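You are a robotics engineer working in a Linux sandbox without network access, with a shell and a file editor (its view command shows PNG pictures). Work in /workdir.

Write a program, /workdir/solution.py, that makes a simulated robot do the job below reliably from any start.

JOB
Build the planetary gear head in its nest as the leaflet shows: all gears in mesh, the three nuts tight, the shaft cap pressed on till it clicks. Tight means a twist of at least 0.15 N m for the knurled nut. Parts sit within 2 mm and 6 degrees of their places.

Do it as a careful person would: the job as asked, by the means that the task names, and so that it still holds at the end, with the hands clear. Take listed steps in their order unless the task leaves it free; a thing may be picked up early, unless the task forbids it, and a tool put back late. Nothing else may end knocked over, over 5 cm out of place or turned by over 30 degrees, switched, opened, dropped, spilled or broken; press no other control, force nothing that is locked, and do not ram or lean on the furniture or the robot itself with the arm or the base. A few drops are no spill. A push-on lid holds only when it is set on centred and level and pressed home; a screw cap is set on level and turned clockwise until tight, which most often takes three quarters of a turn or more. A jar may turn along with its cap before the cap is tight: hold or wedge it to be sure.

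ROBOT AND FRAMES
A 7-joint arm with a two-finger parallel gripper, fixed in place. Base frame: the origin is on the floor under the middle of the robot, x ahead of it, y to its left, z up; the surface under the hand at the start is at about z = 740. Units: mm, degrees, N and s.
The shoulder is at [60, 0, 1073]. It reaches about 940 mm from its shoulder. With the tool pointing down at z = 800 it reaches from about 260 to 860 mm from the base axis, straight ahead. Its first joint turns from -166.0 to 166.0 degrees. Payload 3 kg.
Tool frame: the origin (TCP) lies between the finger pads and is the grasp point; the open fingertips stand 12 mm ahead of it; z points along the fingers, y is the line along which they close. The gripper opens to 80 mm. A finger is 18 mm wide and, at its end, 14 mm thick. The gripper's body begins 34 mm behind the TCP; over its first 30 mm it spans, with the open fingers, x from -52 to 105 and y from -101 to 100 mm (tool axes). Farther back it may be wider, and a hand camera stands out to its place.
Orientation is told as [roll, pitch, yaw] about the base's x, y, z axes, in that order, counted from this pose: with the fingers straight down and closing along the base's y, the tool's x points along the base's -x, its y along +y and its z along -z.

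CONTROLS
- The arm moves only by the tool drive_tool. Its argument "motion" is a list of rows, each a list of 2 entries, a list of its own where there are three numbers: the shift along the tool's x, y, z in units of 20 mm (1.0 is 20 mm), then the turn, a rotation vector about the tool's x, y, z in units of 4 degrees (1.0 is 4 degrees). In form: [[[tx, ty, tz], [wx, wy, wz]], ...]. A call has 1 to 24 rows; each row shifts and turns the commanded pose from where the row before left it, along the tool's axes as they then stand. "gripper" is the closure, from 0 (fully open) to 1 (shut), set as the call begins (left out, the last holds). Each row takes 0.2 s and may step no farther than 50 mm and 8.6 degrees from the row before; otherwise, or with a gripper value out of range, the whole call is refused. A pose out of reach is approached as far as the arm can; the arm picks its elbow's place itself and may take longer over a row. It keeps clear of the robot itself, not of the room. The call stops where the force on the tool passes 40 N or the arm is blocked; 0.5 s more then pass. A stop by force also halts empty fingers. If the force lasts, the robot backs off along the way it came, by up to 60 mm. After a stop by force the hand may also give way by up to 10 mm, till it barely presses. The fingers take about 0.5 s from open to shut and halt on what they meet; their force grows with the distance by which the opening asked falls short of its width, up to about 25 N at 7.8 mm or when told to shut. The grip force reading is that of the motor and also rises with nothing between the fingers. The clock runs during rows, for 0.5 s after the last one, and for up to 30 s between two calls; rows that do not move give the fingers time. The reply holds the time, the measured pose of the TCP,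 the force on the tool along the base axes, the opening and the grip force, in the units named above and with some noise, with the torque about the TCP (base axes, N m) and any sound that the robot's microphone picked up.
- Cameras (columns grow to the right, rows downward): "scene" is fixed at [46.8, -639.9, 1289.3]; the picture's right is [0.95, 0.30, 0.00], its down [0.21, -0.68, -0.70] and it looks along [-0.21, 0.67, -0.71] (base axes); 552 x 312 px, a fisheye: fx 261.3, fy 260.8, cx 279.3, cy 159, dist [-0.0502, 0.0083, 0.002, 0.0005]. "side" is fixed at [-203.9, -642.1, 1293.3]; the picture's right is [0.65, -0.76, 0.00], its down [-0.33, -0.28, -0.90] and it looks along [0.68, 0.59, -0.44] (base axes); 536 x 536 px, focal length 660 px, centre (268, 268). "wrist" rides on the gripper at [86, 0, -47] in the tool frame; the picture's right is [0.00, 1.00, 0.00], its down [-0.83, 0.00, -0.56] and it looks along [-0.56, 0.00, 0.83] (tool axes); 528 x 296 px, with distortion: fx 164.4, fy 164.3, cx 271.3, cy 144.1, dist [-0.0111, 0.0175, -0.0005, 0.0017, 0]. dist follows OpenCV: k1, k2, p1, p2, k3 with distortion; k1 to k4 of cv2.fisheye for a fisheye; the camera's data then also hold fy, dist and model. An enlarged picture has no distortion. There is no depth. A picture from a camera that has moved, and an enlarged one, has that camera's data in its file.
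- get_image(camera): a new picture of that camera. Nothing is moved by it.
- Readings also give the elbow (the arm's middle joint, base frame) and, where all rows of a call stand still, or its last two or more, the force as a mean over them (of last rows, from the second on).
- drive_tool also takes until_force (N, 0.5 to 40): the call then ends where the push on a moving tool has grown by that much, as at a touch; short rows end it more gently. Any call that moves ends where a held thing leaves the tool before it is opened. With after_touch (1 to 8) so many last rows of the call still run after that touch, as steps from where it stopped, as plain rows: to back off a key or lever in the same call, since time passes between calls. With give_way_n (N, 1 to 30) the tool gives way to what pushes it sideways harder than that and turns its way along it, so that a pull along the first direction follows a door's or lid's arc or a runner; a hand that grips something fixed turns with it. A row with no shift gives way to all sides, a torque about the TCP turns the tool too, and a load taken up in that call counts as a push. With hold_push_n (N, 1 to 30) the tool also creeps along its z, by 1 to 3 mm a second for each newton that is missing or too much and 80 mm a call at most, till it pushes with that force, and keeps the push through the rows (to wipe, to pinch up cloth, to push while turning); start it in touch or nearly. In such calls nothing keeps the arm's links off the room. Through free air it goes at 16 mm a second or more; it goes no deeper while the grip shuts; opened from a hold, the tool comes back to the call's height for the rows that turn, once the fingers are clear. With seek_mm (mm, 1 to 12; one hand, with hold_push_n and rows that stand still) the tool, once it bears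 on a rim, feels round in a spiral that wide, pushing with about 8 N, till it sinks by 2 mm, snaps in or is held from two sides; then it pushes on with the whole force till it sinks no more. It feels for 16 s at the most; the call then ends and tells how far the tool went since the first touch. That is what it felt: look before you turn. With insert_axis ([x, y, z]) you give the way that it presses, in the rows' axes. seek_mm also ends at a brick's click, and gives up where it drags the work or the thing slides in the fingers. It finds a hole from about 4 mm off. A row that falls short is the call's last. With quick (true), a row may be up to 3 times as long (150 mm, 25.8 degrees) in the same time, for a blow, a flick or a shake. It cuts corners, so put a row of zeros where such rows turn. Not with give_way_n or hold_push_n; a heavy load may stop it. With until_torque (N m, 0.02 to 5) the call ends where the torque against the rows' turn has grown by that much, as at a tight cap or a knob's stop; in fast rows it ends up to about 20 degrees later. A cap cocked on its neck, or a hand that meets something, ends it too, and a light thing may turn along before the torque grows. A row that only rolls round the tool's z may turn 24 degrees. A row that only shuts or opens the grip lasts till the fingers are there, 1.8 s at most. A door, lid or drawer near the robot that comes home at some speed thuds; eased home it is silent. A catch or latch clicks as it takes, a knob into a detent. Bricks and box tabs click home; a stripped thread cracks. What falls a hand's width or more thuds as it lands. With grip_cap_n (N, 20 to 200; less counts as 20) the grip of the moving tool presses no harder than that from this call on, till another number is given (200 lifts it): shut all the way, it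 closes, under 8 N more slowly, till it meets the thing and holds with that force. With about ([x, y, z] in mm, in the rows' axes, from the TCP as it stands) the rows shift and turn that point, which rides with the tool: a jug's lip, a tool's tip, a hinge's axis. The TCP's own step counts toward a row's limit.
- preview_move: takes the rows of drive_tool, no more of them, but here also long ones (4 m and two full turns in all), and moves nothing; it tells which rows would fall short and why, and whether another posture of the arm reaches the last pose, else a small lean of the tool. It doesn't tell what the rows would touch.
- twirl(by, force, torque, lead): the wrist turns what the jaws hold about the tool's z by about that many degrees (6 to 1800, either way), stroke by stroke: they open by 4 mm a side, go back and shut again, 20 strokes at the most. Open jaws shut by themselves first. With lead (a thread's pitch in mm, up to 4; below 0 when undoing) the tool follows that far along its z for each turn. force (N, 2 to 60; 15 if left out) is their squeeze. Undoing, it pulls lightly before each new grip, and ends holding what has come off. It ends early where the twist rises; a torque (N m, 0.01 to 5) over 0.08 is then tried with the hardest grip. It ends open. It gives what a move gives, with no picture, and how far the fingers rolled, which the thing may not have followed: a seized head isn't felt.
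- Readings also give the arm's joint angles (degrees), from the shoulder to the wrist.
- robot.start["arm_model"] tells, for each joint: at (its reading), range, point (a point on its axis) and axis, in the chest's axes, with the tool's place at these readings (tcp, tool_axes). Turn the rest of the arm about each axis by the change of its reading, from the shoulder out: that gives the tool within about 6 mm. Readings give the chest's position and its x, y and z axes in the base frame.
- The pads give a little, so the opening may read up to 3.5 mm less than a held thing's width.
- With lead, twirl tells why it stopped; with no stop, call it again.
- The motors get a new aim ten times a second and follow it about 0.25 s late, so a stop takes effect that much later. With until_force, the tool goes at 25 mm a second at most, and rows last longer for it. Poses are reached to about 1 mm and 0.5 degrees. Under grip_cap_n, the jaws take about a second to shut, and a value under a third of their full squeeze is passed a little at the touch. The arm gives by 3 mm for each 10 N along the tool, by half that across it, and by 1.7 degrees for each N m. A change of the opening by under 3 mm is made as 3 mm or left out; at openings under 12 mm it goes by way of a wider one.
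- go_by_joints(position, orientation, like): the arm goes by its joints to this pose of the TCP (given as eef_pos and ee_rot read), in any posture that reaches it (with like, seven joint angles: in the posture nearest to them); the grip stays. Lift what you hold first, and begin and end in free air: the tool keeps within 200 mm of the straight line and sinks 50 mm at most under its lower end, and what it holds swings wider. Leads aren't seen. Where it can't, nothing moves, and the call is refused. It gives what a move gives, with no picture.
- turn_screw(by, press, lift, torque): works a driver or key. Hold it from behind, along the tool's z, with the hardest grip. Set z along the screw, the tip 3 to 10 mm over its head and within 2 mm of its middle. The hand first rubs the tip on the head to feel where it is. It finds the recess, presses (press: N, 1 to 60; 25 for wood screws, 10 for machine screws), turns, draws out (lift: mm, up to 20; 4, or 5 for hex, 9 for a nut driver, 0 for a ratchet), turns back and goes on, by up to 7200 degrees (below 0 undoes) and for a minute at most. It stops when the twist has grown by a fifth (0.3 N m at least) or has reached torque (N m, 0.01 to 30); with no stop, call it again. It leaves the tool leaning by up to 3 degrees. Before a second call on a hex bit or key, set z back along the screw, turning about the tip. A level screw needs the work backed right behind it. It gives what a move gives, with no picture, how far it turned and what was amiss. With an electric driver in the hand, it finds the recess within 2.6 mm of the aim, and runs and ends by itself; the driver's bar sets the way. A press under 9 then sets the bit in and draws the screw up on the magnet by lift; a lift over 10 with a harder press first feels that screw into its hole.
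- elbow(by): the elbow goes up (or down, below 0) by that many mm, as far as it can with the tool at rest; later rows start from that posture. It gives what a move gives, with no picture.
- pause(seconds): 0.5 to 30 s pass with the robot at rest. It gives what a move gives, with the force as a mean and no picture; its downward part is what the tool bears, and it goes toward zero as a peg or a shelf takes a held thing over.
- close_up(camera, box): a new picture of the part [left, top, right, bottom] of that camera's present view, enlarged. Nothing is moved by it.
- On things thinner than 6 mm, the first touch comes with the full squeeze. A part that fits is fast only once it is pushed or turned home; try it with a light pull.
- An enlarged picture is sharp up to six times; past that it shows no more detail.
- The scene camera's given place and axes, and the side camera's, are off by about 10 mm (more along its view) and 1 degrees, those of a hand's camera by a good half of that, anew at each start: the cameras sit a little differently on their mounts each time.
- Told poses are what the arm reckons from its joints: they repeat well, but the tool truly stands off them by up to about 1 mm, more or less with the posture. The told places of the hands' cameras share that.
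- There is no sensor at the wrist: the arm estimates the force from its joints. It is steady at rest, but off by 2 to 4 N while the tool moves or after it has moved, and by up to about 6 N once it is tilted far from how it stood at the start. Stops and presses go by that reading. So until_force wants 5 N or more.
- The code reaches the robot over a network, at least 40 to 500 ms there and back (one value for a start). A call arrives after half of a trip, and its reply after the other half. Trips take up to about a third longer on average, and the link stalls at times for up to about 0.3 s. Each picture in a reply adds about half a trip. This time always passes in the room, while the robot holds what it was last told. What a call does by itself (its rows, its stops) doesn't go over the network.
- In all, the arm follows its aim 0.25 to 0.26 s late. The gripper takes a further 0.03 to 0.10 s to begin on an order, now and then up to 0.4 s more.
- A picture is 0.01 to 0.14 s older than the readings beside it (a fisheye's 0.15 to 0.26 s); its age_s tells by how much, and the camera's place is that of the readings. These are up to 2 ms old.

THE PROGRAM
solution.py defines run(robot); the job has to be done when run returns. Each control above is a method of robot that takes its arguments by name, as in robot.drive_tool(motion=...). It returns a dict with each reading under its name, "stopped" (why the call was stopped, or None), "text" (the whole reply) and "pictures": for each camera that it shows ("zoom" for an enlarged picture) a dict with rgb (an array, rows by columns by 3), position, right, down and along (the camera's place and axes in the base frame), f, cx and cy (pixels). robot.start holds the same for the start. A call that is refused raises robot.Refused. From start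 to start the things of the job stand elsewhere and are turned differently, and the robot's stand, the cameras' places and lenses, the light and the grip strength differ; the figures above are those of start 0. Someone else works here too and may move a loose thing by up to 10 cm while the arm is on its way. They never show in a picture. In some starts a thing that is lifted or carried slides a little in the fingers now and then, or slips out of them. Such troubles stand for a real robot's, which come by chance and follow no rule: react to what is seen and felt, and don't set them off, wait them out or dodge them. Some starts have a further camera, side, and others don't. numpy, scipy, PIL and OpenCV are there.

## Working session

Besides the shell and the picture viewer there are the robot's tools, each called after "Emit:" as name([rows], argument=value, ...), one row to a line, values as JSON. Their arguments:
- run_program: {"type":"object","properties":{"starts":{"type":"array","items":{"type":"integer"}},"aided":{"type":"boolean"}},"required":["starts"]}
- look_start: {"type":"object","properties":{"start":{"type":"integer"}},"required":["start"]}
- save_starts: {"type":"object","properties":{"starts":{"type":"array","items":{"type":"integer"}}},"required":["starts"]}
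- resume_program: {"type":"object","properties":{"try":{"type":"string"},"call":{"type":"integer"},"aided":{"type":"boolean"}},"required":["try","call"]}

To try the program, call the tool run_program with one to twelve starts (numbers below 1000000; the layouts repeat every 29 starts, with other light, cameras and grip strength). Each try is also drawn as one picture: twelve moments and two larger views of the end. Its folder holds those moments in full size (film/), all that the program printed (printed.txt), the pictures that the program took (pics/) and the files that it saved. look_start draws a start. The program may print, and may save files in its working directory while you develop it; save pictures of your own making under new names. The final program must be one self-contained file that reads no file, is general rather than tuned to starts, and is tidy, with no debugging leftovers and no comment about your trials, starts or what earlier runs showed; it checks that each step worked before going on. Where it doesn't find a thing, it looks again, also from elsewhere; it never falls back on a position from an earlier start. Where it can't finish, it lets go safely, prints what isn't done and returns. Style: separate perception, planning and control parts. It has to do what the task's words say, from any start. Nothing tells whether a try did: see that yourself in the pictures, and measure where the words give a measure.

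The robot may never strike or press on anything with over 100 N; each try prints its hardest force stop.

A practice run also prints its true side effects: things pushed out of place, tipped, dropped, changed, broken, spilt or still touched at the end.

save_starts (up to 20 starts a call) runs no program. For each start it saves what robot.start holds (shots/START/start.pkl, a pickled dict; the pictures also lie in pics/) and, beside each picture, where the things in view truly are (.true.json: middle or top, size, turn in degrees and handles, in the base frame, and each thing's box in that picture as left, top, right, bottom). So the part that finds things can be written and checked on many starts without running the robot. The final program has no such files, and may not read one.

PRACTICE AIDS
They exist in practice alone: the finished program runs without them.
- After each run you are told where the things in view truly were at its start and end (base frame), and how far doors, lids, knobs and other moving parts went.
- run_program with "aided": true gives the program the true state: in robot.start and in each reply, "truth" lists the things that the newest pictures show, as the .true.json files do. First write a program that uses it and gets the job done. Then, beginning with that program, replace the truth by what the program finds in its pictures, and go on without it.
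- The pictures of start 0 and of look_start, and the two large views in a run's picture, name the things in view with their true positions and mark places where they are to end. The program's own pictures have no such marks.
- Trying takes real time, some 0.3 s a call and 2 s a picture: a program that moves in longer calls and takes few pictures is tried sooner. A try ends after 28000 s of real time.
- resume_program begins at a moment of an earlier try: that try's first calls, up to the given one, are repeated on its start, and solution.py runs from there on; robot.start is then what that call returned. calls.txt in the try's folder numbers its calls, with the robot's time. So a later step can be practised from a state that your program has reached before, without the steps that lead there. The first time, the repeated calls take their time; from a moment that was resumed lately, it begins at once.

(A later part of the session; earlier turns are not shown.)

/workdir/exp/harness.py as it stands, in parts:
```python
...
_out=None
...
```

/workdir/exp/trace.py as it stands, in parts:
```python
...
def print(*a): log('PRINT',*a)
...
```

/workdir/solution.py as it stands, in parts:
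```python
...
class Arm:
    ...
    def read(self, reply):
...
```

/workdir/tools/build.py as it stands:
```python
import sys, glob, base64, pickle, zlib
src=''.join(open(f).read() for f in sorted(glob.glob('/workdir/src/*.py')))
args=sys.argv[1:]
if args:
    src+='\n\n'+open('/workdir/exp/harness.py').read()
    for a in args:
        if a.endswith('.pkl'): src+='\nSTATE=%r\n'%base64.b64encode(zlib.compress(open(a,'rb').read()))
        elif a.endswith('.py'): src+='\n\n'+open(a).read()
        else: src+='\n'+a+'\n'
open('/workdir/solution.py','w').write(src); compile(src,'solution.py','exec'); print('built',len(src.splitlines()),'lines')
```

```bash
cd /workdir && cat src/60_job.py
```

```text
# ======================================================================================
# The job: looking round
# ======================================================================================

class Scout:
    """Moves the camera about and keeps the record of the bench up to date."""
    OVERVIEW_RADIUS, OVERVIEW_HEIGHT = 400.0, 340.0
    SURVEY_HEIGHTS = (320.0, 230.0, 380.0)
    NEST_VIEWS = ((-90, 35, 0, 100), (0, 110, 60, 150), (0, 0, -70, 130), (0, 35, 0, 100),
                  (90, 35, 0, 100), (170, 35, 0, 100))   # heading; the TCP ahead, aside and above

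    def __init__(self, arm, camera, bench):
        self.arm, self.camera, self.bench = arm, camera, bench
        self.mat = None
        self.nest_views = []
        self.doubts = []

    def overview(self, azimuth, radius):
        place = SHOULDER + radius * direction(azimuth)
        return tool_pose([*place[:2], self.bench.table + self.OVERVIEW_HEIGHT], azimuth)

    def place_nest(self, nest):
        self.bench.nest, self.bench.table = nest, nest[2, 3]
        self.bench.fixed = [Thing(NEST, nest)] + self.bench.fixed[1:]

    def find_nest(self):
        first = azimuth_of(self.arm.tool[:3, 3])
        self.arm.unfold(self.overview(first, self.OVERVIEW_RADIUS))
        for radius, azimuth in product((self.OVERVIEW_RADIUS, 500.0), (first, 0, 50, -50, 100, -100)):
            self.arm.travel(self.overview(azimuth, radius))
            view = self.camera.whole()
            spot = spot_nest(view, self.bench.table)
            nest = spot is not None and fit_nest(self.camera.framing(Thing(NEST, upright(spot)).hull(15)), spot)
            if isinstance(nest, np.ndarray):
                self.place_nest(upright([*nest[:2, 3], self.bench.table], yaw_of(nest)))
                self.bench.blocks = [wall_block(self.bench.nest)]
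                self.mat = mat_colour(view, self.bench.nest)
                return
        raise Trouble("the nest is nowhere to be seen")

    def find_leaflet(self):
        """Finds the leaflet's stand, which the hand has to keep clear of. Gives the view that shows it."""
        for ahead, aside, lean in ((130, 0, -10), (60, 0, 0), (100, 120, -10), (100, -120, -10)):
            tool = tool_pose(transform(self.bench.nest, [ahead, aside, 360]), yaw_of(self.bench.nest), lean)
            self.arm.travel(leaned_into_reach(tool))
            view = self.camera.whole()
            if self.place_leaflet(view):
                return view
        raise Trouble("the leaflet is nowhere to be seen")

    def place_leaflet(self, view):
        found = find_leaflet(view, self.mat, self.bench.nest)
        if found:
            self.bench.blocks = [wall_block(self.bench.nest), leaflet_block(*found)]
        return bool(found)

    def calibrate(self):
        """Learns the camera's true mount and the nest's exact place."""
        bench = self.bench
        leaflet_view = self.find_leaflet()
        self.nest_views = [self.camera.framing(bench.fixed[0].hull())]
        for turn, ahead, aside, above in self.NEST_VIEWS:
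            heading = azimuth_of(bench.nest[:3, 3]) + turn
            tool = upright(bench.base[:3, 3], heading) @ tool_pose([ahead, aside, above], 0)
            if reachable(tool) and in_free_air(tool, FULL_OPENING, bench, bench.obstacles()):
                self.arm.travel(tool)
                self.nest_views.append(self.camera.framing(bench.fixed[0].hull()))
        self.camera.mount, nest = calibrate(self.nest_views, bench.nest, self.camera.mount)
        if agreement(NEST, nest, self.nest_views) < 0.5:
            raise Trouble("the nest does not look as it should")
        self.place_nest(nest)
        leaflet_view.set_mount(self.camera.mount)
        self.place_leaflet(leaflet_view)

    def touch_nest(self):
        """Feels the height of the nest, and ties the camera's measures to it."""
        arm, bench = self.arm, self.bench
        tool = plan_press(bench.base[:3, 3], 0, heading_of(arm.tool), bench.obstacles())
        arm.open_to(0)
        arm.travel(raised(tool, 20))
        if not arm.feel(35, step=1.0):
            raise Trouble("the nest cannot be felt where it was seen")
        error = arm.tool[2, 3] - tool[2, 3]
        arm.rise(20)
        self.camera.mount, nest = calibrate(self.nest_views, raised(bench.nest, error), self.camera.mount)
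        self.place_nest(nest)
        for thing in bench.loose + bench.fixed[1:]:
            thing.frame = raised(thing.frame, error)

    def note(self, thing):
        """Puts a thing on the record, in the place of any other that was thought to be right there."""
        for things in (self.bench.loose, self.bench.fixed):
            things[:] = [other for other in things if things is self.bench.fixed and other.shape is not HOLDER
                         or level_distance(other.middle, thing.middle) > 0.6 * (other.shape.radius + thing.shape.radius)]
        (self.bench.fixed if thing.shape is HOLDER else self.bench.loose).append(thing)

    def scan(self):
        """Takes stock of what the camera sees from where it is."""
        bench, view = self.bench, self.camera.whole()
        gone = vanished(view, self.mat, bench)
        bench.loose = [thing for thing in bench.loose if thing not in gone]
        for patch in new_patches(view, self.mat, bench, 46):
            middle = patch.mean(0)
            zoom, found = None, True
            for _ in range(3):
                known = silhouette(view, bench.loose + bench.fixed[1:], 3.0)
                rest = patch[view.sample(known.astype(np.float32), view.project(patch)[None])[0] < 0.5]
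                if not found or len(rest) < 0.15 * len(patch):
                    break
                zoom = zoom or self.camera.framing(middle + (patch - middle) * 1.15 + unit(patch - middle) * 14)
                found = identify(zoom, self.mat, bench, rest)
                if found:
                    self.note(found)
                elif len(rest) > 25:
                    self.doubts.append(rest.mean(0))

    def missing(self):
        """The shapes of which fewer are on the record than there must be."""
        known = [thing.shape for thing in self.bench.loose + self.bench.fixed if thing in self.bench.loose
                 or thing.shape is HOLDER]
        wanted = self.bench.wanted + [HOLDER]
        return {shape for shape in wanted if known.count(shape) < wanted.count(shape)}

    def survey(self, found, near=None, heights=SURVEY_HEIGHTS):
        """Looks all over the table, beginning near that point, until `found` says yes."""
        arm, bench = self.arm, self.bench
        arm.open_to(FULL_OPENING)
        for height in heights:
            cells = bench_cells(bench)
            while not found():
                close = cells[np.linalg.norm((cells - near)[:, :2], axis=1) < 130] if near is not None else []
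                tool = len(close) and next_look(close, height, arm.goal, FULL_OPENING, bench)
                if not isinstance(tool, np.ndarray):
                    tool = next_look(cells, height, arm.goal, FULL_OPENING, bench)
                if tool is None:
                    break
                cells = cells[~covered(cells, tool, bench)]
                arm.travel(tool)
                self.scan()
            self.check_doubts(found)

    def check_doubts(self, found):
        """Takes a closer look at patches that could not be made out."""
        doubts, self.doubts, seen = self.doubts, [], []
        for point in doubts:
            others = seen + [thing.middle for thing in self.bench.loose + self.bench.fixed]
            if not found() and all(level_distance(point, other) > 35 for other in others):
                seen.append(point)
                with suppress(Trouble):
                    ring = point + 45 * direction(np.arange(0, 360, 45))
                    self.arm.travel(look_pose(ring, azimuth_of(point), 190, self.bench))
                    self.scan()
        self.doubts = []

    def find(self, shape, near=None):
        """The handiest loose thing of that shape."""
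        def candidates():
            return [thing for thing in self.bench.loose if thing.shape is shape]

        if not candidates():
            self.survey(candidates, near)
        if not candidates():
            raise Trouble(f"no {shape.name} is to be seen")
        return min(candidates(), key=lambda thing: (tilt_of(thing.frame) > 10,
                                                    level_distance(thing.middle, self.bench.nest[:3, 3])))

    def look_closely(self, thing, heading):
        """Makes the thing out anew from near by. Gives it and the view; or None, if it is no longer there."""
        bench = self.bench
        self.arm.travel(look_pose(thing.hull(), heading, 150, bench))
        view = self.camera.framing(thing.hull(14))
        bench.loose.remove(thing)
        seen = identify(view, self.mat, bench, view.ground(view.project(thing.hull()), bench.table))
        if seen:
            self.note(seen)
        if not seen or seen.shape is not thing.shape:
            self.survey(lambda: thing.shape not in self.missing(), thing.middle, self.SURVEY_HEIGHTS[:1])
            return None
        if seen.shape.period and not seen.shape.keyed and not lies_tilted(seen.frame):
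            seen.frame = seen.frame @ upright([0, 0, 0], tooth_phase(view, seen.frame))
        return seen, view


# ======================================================================================
# The job: taking parts up and setting them down
# ======================================================================================

class Handler:
    """Gets a part into the hand so that it can be built in."""

    def __init__(self, scout):
        self.scout, self.arm, self.camera, self.bench = scout, scout.arm, scout.camera, scout.bench

    def plan_grip(self, thing, seats):
        """A grip for the thing, and whether it can be built in with that grip or has to be moved first."""
        grip = seats and not overhangs_nest(thing, self.bench) and plan_straight_grip(thing, seats, self.bench)
        if grip:
            return grip, True
        grip = plan_moving_grip(thing, self.bench)
        if grip is None:
            raise Trouble(f"the hand cannot get at the {thing.shape.name}")
        return grip, False

    def take(self, thing, seats):
        """Takes the thing up if it suits the seats, and tells so; else sets it down in a better place."""
        grip, _ = self.plan_grip(thing, seats)
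        self.arm.open_to(HOLDS[thing.shape].width + HOLDS[thing.shape].gap)
        looked = self.scout.look_closely(thing, heading_of(grip.tool_for(thing)))
        if not looked:
            return False
        grip, ready = self.plan_grip(looked[0], seats)
        self.pick(*looked, grip)
        if not ready:
            self.set_down()
        return ready

    def fetch(self, shape, seats):
        for _ in range(6):
            if self.take(self.scout.find(shape), seats):
                return
        raise Trouble(f"the {shape.name} does not come to stand where it can be taken")

    def pick(self, thing, first_view, grip):
        arm, shape, hold = self.arm, thing.shape, HOLDS[thing.shape]
        tool = grip.tool_for(thing)
        above = np.concatenate(thing.circles())[..., 2].max() + 5 - transform(tool, finger_points(hold.width))[:, 2].min()
        arm.travel(raised(tool, above + 2))
        measured, score = measure(thing, [first_view, self.camera.framing(thing.hull(5))])
        if score < LEAST_AGREEMENT:
            raise Trouble(f"the {shape.name} is not where it was just now")
        thing.frame = measured.frame
        arm.settle(raised(grip.tool_for(thing), above), tolerance=min(0.9, hold.gap / 10))
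        if arm.feel(above, 8.0, 4.0) and arm.tool[2, 3] > grip.tool_for(thing)[2, 3] + 2:
            raise Trouble(f"the fingers met something on their way to the {shape.name}")
        arm.shut()
        if not arm.grips(shape):
            arm.open_to(hold.width + hold.gap)
            raise Trouble(f"the fingers did not get hold of the {shape.name}")
        self.bench.loose.remove(thing)
        pinched = transform(inverse(arm.tool) @ thing.frame, hold.pinch * UP)
        thing.frame = shifted(thing.frame, -pinched[1] * arm.tool[:3, 1])
        view = self.camera.framing(thing.hull(3))
        freedom = [1.5, 1.5, 0, 0, 0, 3 * (shape.keyed or lies_tilted(thing.frame))]
        arm.load = load_of(Thing(shape, refine(shape, thing.frame, [view], freedom, reaches=(1.8, 1.2, 0.7, 0.4, 0.3))), arm.tool)
        arm.rise(14, 3.5)

    def look_at_load(self):
        """Measures how the part sits in the hand now."""
        load = self.arm.load
        held = load.at(self.arm.tool)
        view = self.camera.framing(np.concatenate([held.hull(3), held.hull(3) - 6 * UP]))
        frame, score = fit_held(load.shape, held.frame, view)
        if score > LEAST_AGREEMENT:
            load.grasp = inverse(self.arm.tool) @ frame

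    def set_down(self):
        """Stands the load on a free place of the mat."""
        arm, load = self.arm, self.arm.load
        tool = plan_set_down(load, arm.tool, self.bench)
        stand = load.at(tool)
        arm.travel(raised(tool, 18))
        self.look_at_load()
        arm.follow(line(arm.goal, raised(load.tool_for(stand.frame), 8), 4.0))
        arm.feel(14)
        stand = load.at(arm.tool)
        arm.open_to(HOLDS[load.shape].width + HOLDS[load.shape].gap)
        rest = min(load.shape.rests, key=lambda tilt: abs(tilt - tilt_of(stand.frame)))
        yaw = bearing_of(stand.frame[:3, 2]) if 0 < rest < 180 else yaw_of(stand.frame)
        frame = resting_poses(load.shape, rest, np.array([*stand.middle[:2], self.bench.table]))[0]
        self.bench.loose.append(Thing(load.shape, pose(frame[:3, 3], rotation(yaw * UP) @ frame[:3, :3])))
        arm.rise(20, 4.0)

    def clear_nest(self):
        """Moves away whatever reaches into the room of the gear head."""
        for _ in range(4):
            in_the_way = [thing for thing in self.bench.loose if overhangs_nest(thing, self.bench)]
            if in_the_way:
                self.take(in_the_way[0], [])


# ======================================================================================
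# The job: building the gear head
# ======================================================================================

class Builder:
    """Carries out the steps of the leaflet and checks each of them."""
    ATTEMPTS = 7
    SEATED_WITHIN = 1.4

    def __init__(self, handler):
        self.handler, self.scout = handler, handler.scout
        self.arm, self.camera, self.bench = handler.arm, handler.camera, handler.bench
        self.pins = None
        self.stage = []    # the top carrier and the planet gears on it

    def install(self, step):
        for _ in range(self.ATTEMPTS):
            try:
                self.handler.clear_nest()
                self.try_step(step)
                return
            except Trouble as trouble:
                print(f"{trouble}; trying again")
                self.recover(step.shape, trouble)
        raise Trouble(f"the {step.shape.name} did not go in")

    def recover(self, shape, trouble):
        """Gets the hand free and the record of the bench right again."""
        with suppress(Dropped):
            if self.arm.load:
                self.handler.set_down()
        place = self.arm.tool[:3, 3]
        self.arm.travel(raised(self.arm.goal, 10))
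        self.scout.survey(lambda: shape not in self.scout.missing(), place, Scout.SURVEY_HEIGHTS[:1])

    def try_step(self, step):
        seats = seats_of(step, self.bench.base, self.pins)
        self.handler.fetch(step.shape, seats)
        _, seat = best_seat(self.arm.load, seats, self.bench.obstacles())
        self.insert(step, seat)
        if step.shape is NUT:
            self.screw_on(seat)
        elif step.shape is CAP:
            self.arm.clicked = False
            self.arm.press(13, [self.arm.goal] * 10)
        self.release(step.shape)
        if step.shape in (BEARING, CAP):
            self.press_home(step, seat, (15, 28))
        frame = self.inspect(step, seat)
        if frame is None and step.shape is not NUT:
            self.press_home(step, seat, (12,))
            frame = self.inspect(step, seat)
        if frame is None:
            raise Trouble(f"the {step.shape.name} is not seen in its seat")
        self.record(step, frame)

    def insert(self, step, seat):
        """Lowers the load into its seat, as far as it can go while it is held."""
        arm, load, hold = self.arm, self.arm.load, HOLDS[step.shape]

        def height():
            return load.at(arm.tool).position[2] - seat[2, 3]

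        for _ in range(2):
            arm.travel(raised(load.tool_for(seat), step.entry + 10))
            self.handler.look_at_load()
            target = load.tool_for(seat)
            lowest = max(step.rest, release_height(target, hold.width + hold.slack, self.bench.obstacles()))
            arm.settle(raised(target, step.entry + 2.5), load.grasp[:3, 3])
            for radius in (0.8, 1.5, 2.3, None):
                arm.feel(height() - lowest + 2, 7.0)
                if height() > lowest + 1.2 and radius:
                    arm.work_in(radius, step.wiggle, 8)
                if height() <= lowest + 1.2:
                    return
            arm.rise(step.entry + 4 - height(), 3.0)
        raise Trouble(f"the {step.shape.name} does not slide into its place")

    def release(self, shape):
        self.arm.open_to(HOLDS[shape].width + HOLDS[shape].slack)
        self.arm.rise(max(shape.height, 20), 4.0)

    def press_home(self, step, seat, forces):
        """Presses on the part with the fingertips. Tells whether it is then down in its seat."""
        arm, hold = self.arm, HOLDS[step.shape]
        top = transform(seat, (hold.top or step.shape.height) * UP)
        obstacles = Obstacles(self.bench.fixed + [Thing(step.shape, seat)], self.bench.blocks)
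        tool = plan_press(top, hold.spread, heading_of(arm.tool), obstacles)
        above = step.entry + 5
        arm.travel(raised(tool, max(above, self.bench.base[2, 3] + STUD_TOP + 5 - top[2])))
        arm.open_to(hold.spread)
        arm.settle(raised(tool, above), tolerance=0.6)
        arm.feel(above + 3)
        for force in forces:
            arm.press(force, [arm.goal] * 12)
        down = arm.tool[2, 3] - tool[2, 3] < self.SEATED_WITHIN
        arm.rise(25, 4.0)
        return down

    def screw_on(self, seat):
        arm = self.arm
        for _ in range(4):
            arm.twirl(by=1800, lead=0.4, torque=0.3, force=20)
            if arm.stopped:
                return
        raise Trouble("the nut does not get tight")

    def inspect(self, step, seat):
        """Looks at the seat. Gives the part's pose if it sits there well, else None."""
        arm, bench = self.arm, self.bench
        heading = heading_of(arm.tool)
        stack_top = max(thing.hull()[:, 2].max() for thing in bench.fixed + [Thing(step.shape, seat)])
        middle = bench.base[:3, 3] if step.shape is not NUT else seat[:3, 3]
        arm.travel(tool_pose([*(middle + 25 * direction(heading))[:2], stack_top + 34], heading))
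        arm.open_to(FULL_OPENING)
        blockers = [thing for thing in bench.fixed if thing.shape not in (NEST, HOLDER)]
        if step.shape in (STEEL_PLANET, NYLON_PLANET):
            view = self.camera.framing(Thing(PINS, self.pins).hull(14))
            turn = self.follow_pins(view, step.place)
            seat = turn @ seat
        else:
            view = self.camera.framing(Thing(step.shape, seat).hull(8))
        frame, score = fit_seated(step.shape, seat, view, min(step.entry, 16) + 3, blockers)
        error = inverse(seat) @ frame
        if score < LEAST_AGREEMENT or abs(error[2, 3]) > self.SEATED_WITHIN or tilt_of(error) > 3:
            return None
        frame = upright(seat[:3, 3], yaw_of(frame))
        if step.shape in (OUTPUT_CARRIER, STAGE_CARRIER):
            self.stage = []
            self.pins = upright(transform(frame, HOLDS[step.shape].top * UP),
                                yaw_of(bench.base) + wrap(yaw_of(inverse(bench.base) @ frame), 120))
            self.follow_pins(view, 0)
        return frame

    def follow_pins(self, view, planets):
        """Measures how the top carrier stands now, and turns it so on the record. Gives the motion."""
        blockers = [thing for thing in self.bench.fixed[1:] if thing not in self.stage]
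        pins = fit_pins(self.pins, planets, view, blockers)
        turn, self.pins = pins @ inverse(self.pins), pins
        for thing in self.stage:
            thing.frame = turn @ thing.frame
        return turn

    def record(self, step, frame):
        thing = Thing(step.shape, frame)
        self.bench.fixed.append(thing)
        self.bench.wanted.remove(step.shape)
        if step.shape in (OUTPUT_CARRIER, STAGE_CARRIER, STEEL_PLANET, NYLON_PLANET):
            self.stage.append(thing)


def withdraw(handler):
    """Puts down what the hand still holds, and takes it clear of everything."""
    arm = handler.arm
    with suppress(Trouble):
        if arm.load:
            handler.set_down()
    with suppress(Trouble):
        arm.travel(handler.scout.overview(azimuth_of(arm.tool[:3, 3]), Scout.OVERVIEW_RADIUS))


def run(robot):
    bench = Bench(wanted=[step.shape for step in STEPS])
    arm = Arm(robot, bench)
    scout = Scout(arm, Camera(robot, arm), bench)
    handler = Handler(scout)
    try:
        scout.find_nest()
        scout.calibrate()
        scout.survey(lambda: not scout.missing(), bench.nest[:3, 3], Scout.SURVEY_HEIGHTS[:2])
        scout.touch_nest()
        builder = Builder(handler)
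        for step in STEPS:
            builder.install(step)
        print("The gear head is built.")
    except (Trouble, robot.Refused) as trouble:
        print(f"Stopped: {trouble}. Not built in: {', '.join(shape.name for shape in bench.wanted)}.")
    withdraw(handler)
```

Emit:
run_program(starts=[0])

```text
start 0: the program crashed; ended at 1 s after 2 calls; force stops 0; side effects: none; picture: runs/026_start0/film.png
truly, at the start (base frame, mm): output flange middle [599.0, 150.0, 776.0], turned -176.0 degrees; gear head bearing middle [608.0, 494.0, 745.0], turned -171.0 degrees; gear head bearing middle [346.0, 146.0, 745.0], turned -129.0 degrees; output carrier middle [467.0, -22.0, 772.0], turned -102.0 degrees; stage carrier middle [379.0, -74.0, 755.0], turned 158.0 degrees; tall ring gear middle [485.0, 233.0, 755.0], turned 85.0 degrees; short ring gear middle [583.0, -66.0, 749.0], turned 8.0 degrees; steel planet gear middle [382.0, 332.0, 746.0], turned 1.0 degrees; steel planet gear middle [553.0, 569.0, 746.0], turned 71.0 degrees; steel planet gear middle [659.0, 409.0, 746.0], turned -26.0 degrees; nylon planet gear middle [490.0, -404.0, 746.0], turned 29.0 degrees; nylon planet gear middle [600.0, 57.0, 746.0], turned -104.0 degrees; nylon planet gear middle [301.0, -256.0, 746.0], turned -103.0 degrees; input pinion middle [450.0, -201.0, 763.0], turned 115.0 degrees; input flange middle [592.0, -289.0, 749.0], turned -148.0 degrees; knurled nut middle [285.0, -182.0, 748.0], turned 165.0 degrees
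truly, at the end (base frame, mm): output flange middle [599.0, 150.0, 776.0], turned -176.0 degrees; gear head bearing middle [608.0, 494.0, 745.0], turned -171.0 degrees; gear head bearing middle [346.0, 146.0, 745.0], turned -129.0 degrees; output carrier middle [467.0, -22.0, 772.0], turned -102.0 degrees; stage carrier middle [379.0, -74.0, 755.0], turned 158.0 degrees; tall ring gear middle [485.0, 233.0, 755.0], turned 85.0 degrees; short ring gear middle [583.0, -66.0, 749.0], turned 8.0 degrees; steel planet gear middle [382.0, 332.0, 746.0], turned 1.0 degrees; steel planet gear middle [553.0, 569.0, 746.0], turned 71.0 degrees; steel planet gear middle [659.0, 409.0, 746.0], turned -26.0 degrees; nylon planet gear middle [490.0, -404.0, 746.0], turned 29.0 degrees; nylon planet gear middle [600.0, 57.0, 746.0], turned -104.0 degrees; nylon planet gear middle [301.0, -256.0, 746.0], turned -103.0 degrees; input pinion middle [450.0, -201.0, 763.0], turned 115.0 degrees; input flange middle [592.0, -289.0, 749.0], turned -148.0 degrees; knurled nut middle [285.0, -182.0, 748.0], turned 165.0 degrees
eback (most recent call last):
  File "solution.py", line 2260, in run
    try: _run(Spy(robot))
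         ~~~~^^^^^^^^^^^^
  File "solution.py", line 2140, in run
    scout.find_nest()
    ~~~~~~~~~~~~~~~^^
  File "solution.py", line 1720, in find_nest
    self.arm.unfold(self.overview(first, self.OVERVIEW_RADIUS))
    ~~~~~~~~~~~~~~~^^^^^^^^^^^^^^^^^^^^^^^^^^^^^^^^^^^^^^^^^^^^
  File "solution.py", line 1625, in unfold
    self.read(self.robot.go_by_joints(position=tool[:3, 3].tolist(), orientation=[0, 0, heading_of(tool)],
              ~~~~~~~~~~~~~~~~~~~~~~~^^^^^^^^^^^^^^^^^^^^^^^^^^^^^^^^^^^^^^^^^^^^^^^^^^^^^^^^^^^^^^^^^^^^^
                                      like=[azimuth, -30, 0, 145, 0, 65, azimuth - heading_of(tool)]))
                                      ^^^^^^^^^^^^^^^^^^^^^^^^^^^^^^^^^^^^^^^^^^^^^^^^^^^^^^^^^^^^^^^
  File "solution.py", line 2172, in call
    log(('   #' if k or extra else '    .')+('%d %s n%d %s t%.0f %s %s F%s w%.1f g%.0f J3=%.0f J7=%.0f '%(s.n,name[:5],len(kw.get('motion',[])),' '.join('%s=%.3g'%(a[:5],b) if np.isscalar(b) else a for a,b in k.items()),r['t'],r['eef_pos'],r['ee_rot'],[round(x) for x in r.get('mean force',r['force'])],r['grip_width'],r['grip_force'],r['joint angles'][2],r['joint angles'][6])).replace(',','')+' | '.join(extra))
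    ~~~^^^^^^^^^^^^^^^^^^^^^^^^^^^^^^^^^^^^^^^^^^^^^^^^^^^^^^^^^^^^^^^^^^^^^^^^^^^^^^^^^^^^^^^^^^^^^^^^^^^^^^^^^^^^^^^^^^^^^^^^^^^^^^^^^^^^^^^^^^^^^^^^^^^^^^^^^^^^^^^^^^^^^^^^^^^^^^^^^^^^^^^^^^^^^^^^^^^^^^^^^^^^^^^^^^^^^^^^^^^^^^^^^^^^^^^^^^^^^^^^^^^^^^^^^^^^^^^^^^^^^^^^^^^^^^^^^^^^^^^^^^^^^^^^^^^^^^^^^^^^^^^^^^^^^^^^^^^^^^^^^^^^^^^^^^^^^^^^^^^^^^^^^^^^^^^^^^^^^^^^^^^^^^^^^^^^^^^^^^^^^^^^^^^^^^^^^^^^^^^^^^^^^^
  File "solution.py", line 2160, in log
    print(*a,file=_out); _out.flush()
    ~~~~~^^^^^^^^^^^^^^
TypeError: print() got an unexpected keyword argument 'file'

During handling of the above exception, another exception occurred:

Traceback (most recent call last):
  File "solution.py", line 2261, in run
    except Exception: log(traceback.format_exc())
                      ~~~^^^^^^^^^^^^^^^^^^^^^^^^
  File "solution.py", line 2160, in log
    print(*a,file=_out); _out.flush()
    ~~~~~^^^^^^^^^^^^^^
TypeError: print() got an unexpected keyword argument 'file'
```

```bash
cd /workdir && python3 - <<'E'
p='exp/harness.py'; s=open(p).read()
s=s.replace("print(*a,file=_out); _out.flush()","_out.write(' '.join(str(x) for x in a)+'\\n'); _out.flush()")
open(p,'w').write(s)
E
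python3 tools/build.py exp/trace.py; python3 -m pyflakes solution.py 2>/dev/null | head -20; cat tools/dev.py; cat tools/sheet.py
```

```text
built 2262 lines
import glob, json, pickle, os, sys, time
src=''.join(open(f).read() for f in sorted(glob.glob('/workdir/src/*.py')))
open('/tmp/_all.py','w').write(src)
exec(compile(src,'/tmp/_all.py','exec'))
np.set_printoptions(precision=2,suppress=True,linewidth=170)
def old_view(e,mount=np.zeros(6)):
    return View(e[1],pose(e[2],e[3]),e[5] if len(e)>5 else 80,mount)
def overlay(view,items,sc=1.0,blockers=(),crop=None):
    im=cv2.resize(view.rgb,None,fx=sc,fy=sc,interpolation=cv2.INTER_CUBIC)
    for shape,frame in items:
        p,t=outline(shape,frame,view,blockers)
        for q in view.project(transform(frame,p)):
            q=((q+0.5)*sc-0.5).round().astype(int)
            if 0<=q[0]<im.shape[1]-1 and 0<=q[1]<im.shape[0]-1: im[q[1]:q[1]+(2 if sc>1.4 else 1),q[0]:q[0]+(2 if sc>1.4 else 1)]=(255,0,0)
    return im
def label(im,text):
    im=np.ascontiguousarray(im); cv2.putText(im,text,(3,13),0,0.45,(0,0,0),3); cv2.putText(im,text,(3,13),0,0.45,(255,255,0),1); return im
def grid(ims,cols,out='/workdir/view/a.png'):
    H=max(i.shape[0] for i in ims); W=max(i.shape[1] for i in ims)
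    o=[cv2.copyMakeBorder(i,0,H-i.shape[0],0,W-i.shape[1],0) for i in ims]
    while len(o)%cols: o.append(np.zeros_like(o[0]))
    cv2.imwrite(out,np.vstack([np.hstack(o[i:i+cols]) for i in range(0,len(o),cols)])[...,::-1])
def describe(f): return '[%.2f %.2f %.2f] yaw %.1f tilt %.1f'%(*f[:3,3],yaw_of(f),tilt_of(f))
def load(run,s):
    state,rec=pickle.load(open('/workdir/runs/%03d_start%d/rec.pkl'%(run,s),'rb'))
    mount=state['mount'] if state else np.zeros(6)
    return state,[(tag,View(dict(rgb=rgb,**p),tool,op,mount),extra) for tag,rgb,p,tool,op,extra in rec]
import sys,glob,cv2,numpy as np
run=glob.glob('/workdir/runs/%03d_*'%int(sys.argv[1]))[0]
ids=[]
for a in sys.argv[2:]:
    if '-' in a: x,y=a.split('-'); ids+=range(int(x),int(y)+1)
    else: ids.append(int(a))
import os
fs=[f for f in (run+'/s%03d.jpg'%i for i in ids) if os.path.exists(f)] if ids else sorted(glob.glob(run+'/s[0-9]*.jpg'))
ims=[cv2.imread(f) for f in fs]; cols=3 if len(ims)>4 else 2
H=max(i.shape[0] for i in ims); W=max(i.shape[1] for i in ims)
o=[cv2.copyMakeBorder(i,0,H-i.shape[0],0,W-i.shape[1],0) for i in ims]
while len(o)%cols: o.append(np.zeros_like(o[0]))
cv2.imwrite('/workdir/view/a.png',np.vstack([np.hstack(o[i:i+cols]) for i in range(0,len(o),cols)])); print(len(ims))
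```

Emit:
run_program(starts=[0])

```text
start 0: the program ran to its end; ended at 2843 s after 1495 calls; force stops 2, the hardest at 59 N; side effects: none; picture: runs/027_start0/film.png
truly, at the start (base frame, mm): output flange middle [599.0, 150.0, 776.0], turned -176.0 degrees; gear head bearing middle [608.0, 494.0, 745.0], turned -171.0 degrees; gear head bearing middle [346.0, 146.0, 745.0], turned -129.0 degrees; output carrier middle [467.0, -22.0, 772.0], turned -102.0 degrees; stage carrier middle [379.0, -74.0, 755.0], turned 158.0 degrees; tall ring gear middle [485.0, 233.0, 755.0], turned 85.0 degrees; short ring gear middle [583.0, -66.0, 749.0], turned 8.0 degrees; steel planet gear middle [382.0, 332.0, 746.0], turned 1.0 degrees; steel planet gear middle [553.0, 569.0, 746.0], turned 71.0 degrees; steel planet gear middle [659.0, 409.0, 746.0], turned -26.0 degrees; nylon planet gear middle [490.0, -404.0, 746.0], turned 29.0 degrees; nylon planet gear middle [600.0, 57.0, 746.0], turned -104.0 degrees; nylon planet gear middle [301.0, -256.0, 746.0], turned -103.0 degrees; input pinion middle [450.0, -201.0, 763.0], turned 115.0 degrees; input flange middle [592.0, -289.0, 749.0], turned -148.0 degrees; knurled nut middle [285.0, -182.0, 748.0], turned 165.0 degrees
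truly, at the end (base frame, mm): output flange middle [457.0, 94.0, 810.0], turned -120.0 degrees; gear head bearing middle [608.0, 494.0, 745.0], turned -171.0 degrees; gear head bearing middle [461.0, 100.0, 790.0], turned -97.0 degrees; output carrier middle [461.0, 100.0, 781.0], turned 180.0 degrees; stage carrier middle [379.0, -74.0, 755.0], turned 158.0 degrees; tall ring gear middle [485.0, 233.0, 755.0], turned 85.0 degrees; short ring gear middle [583.0, -66.0, 749.0], turned 8.0 degrees; steel planet gear middle [382.0, 332.0, 746.0], turned 1.0 degrees; steel planet gear middle [553.0, 569.0, 746.0], turned 71.0 degrees; steel planet gear middle [659.0, 409.0, 746.0], turned -26.0 degrees; nylon planet gear middle [490.0, -404.0, 746.0], turned 29.0 degrees; nylon planet gear middle [600.0, 57.0, 746.0], turned -104.0 degrees; nylon planet gear middle [301.0, -256.0, 746.0], turned -103.0 degrees; input pinion middle [450.0, -201.0, 763.0], turned 115.0 degrees; input flange middle [592.0, -289.0, 749.0], turned -148.0 degrees; knurled nut middle [285.0, -182.0, 748.0], turned 165.0 degrees
```

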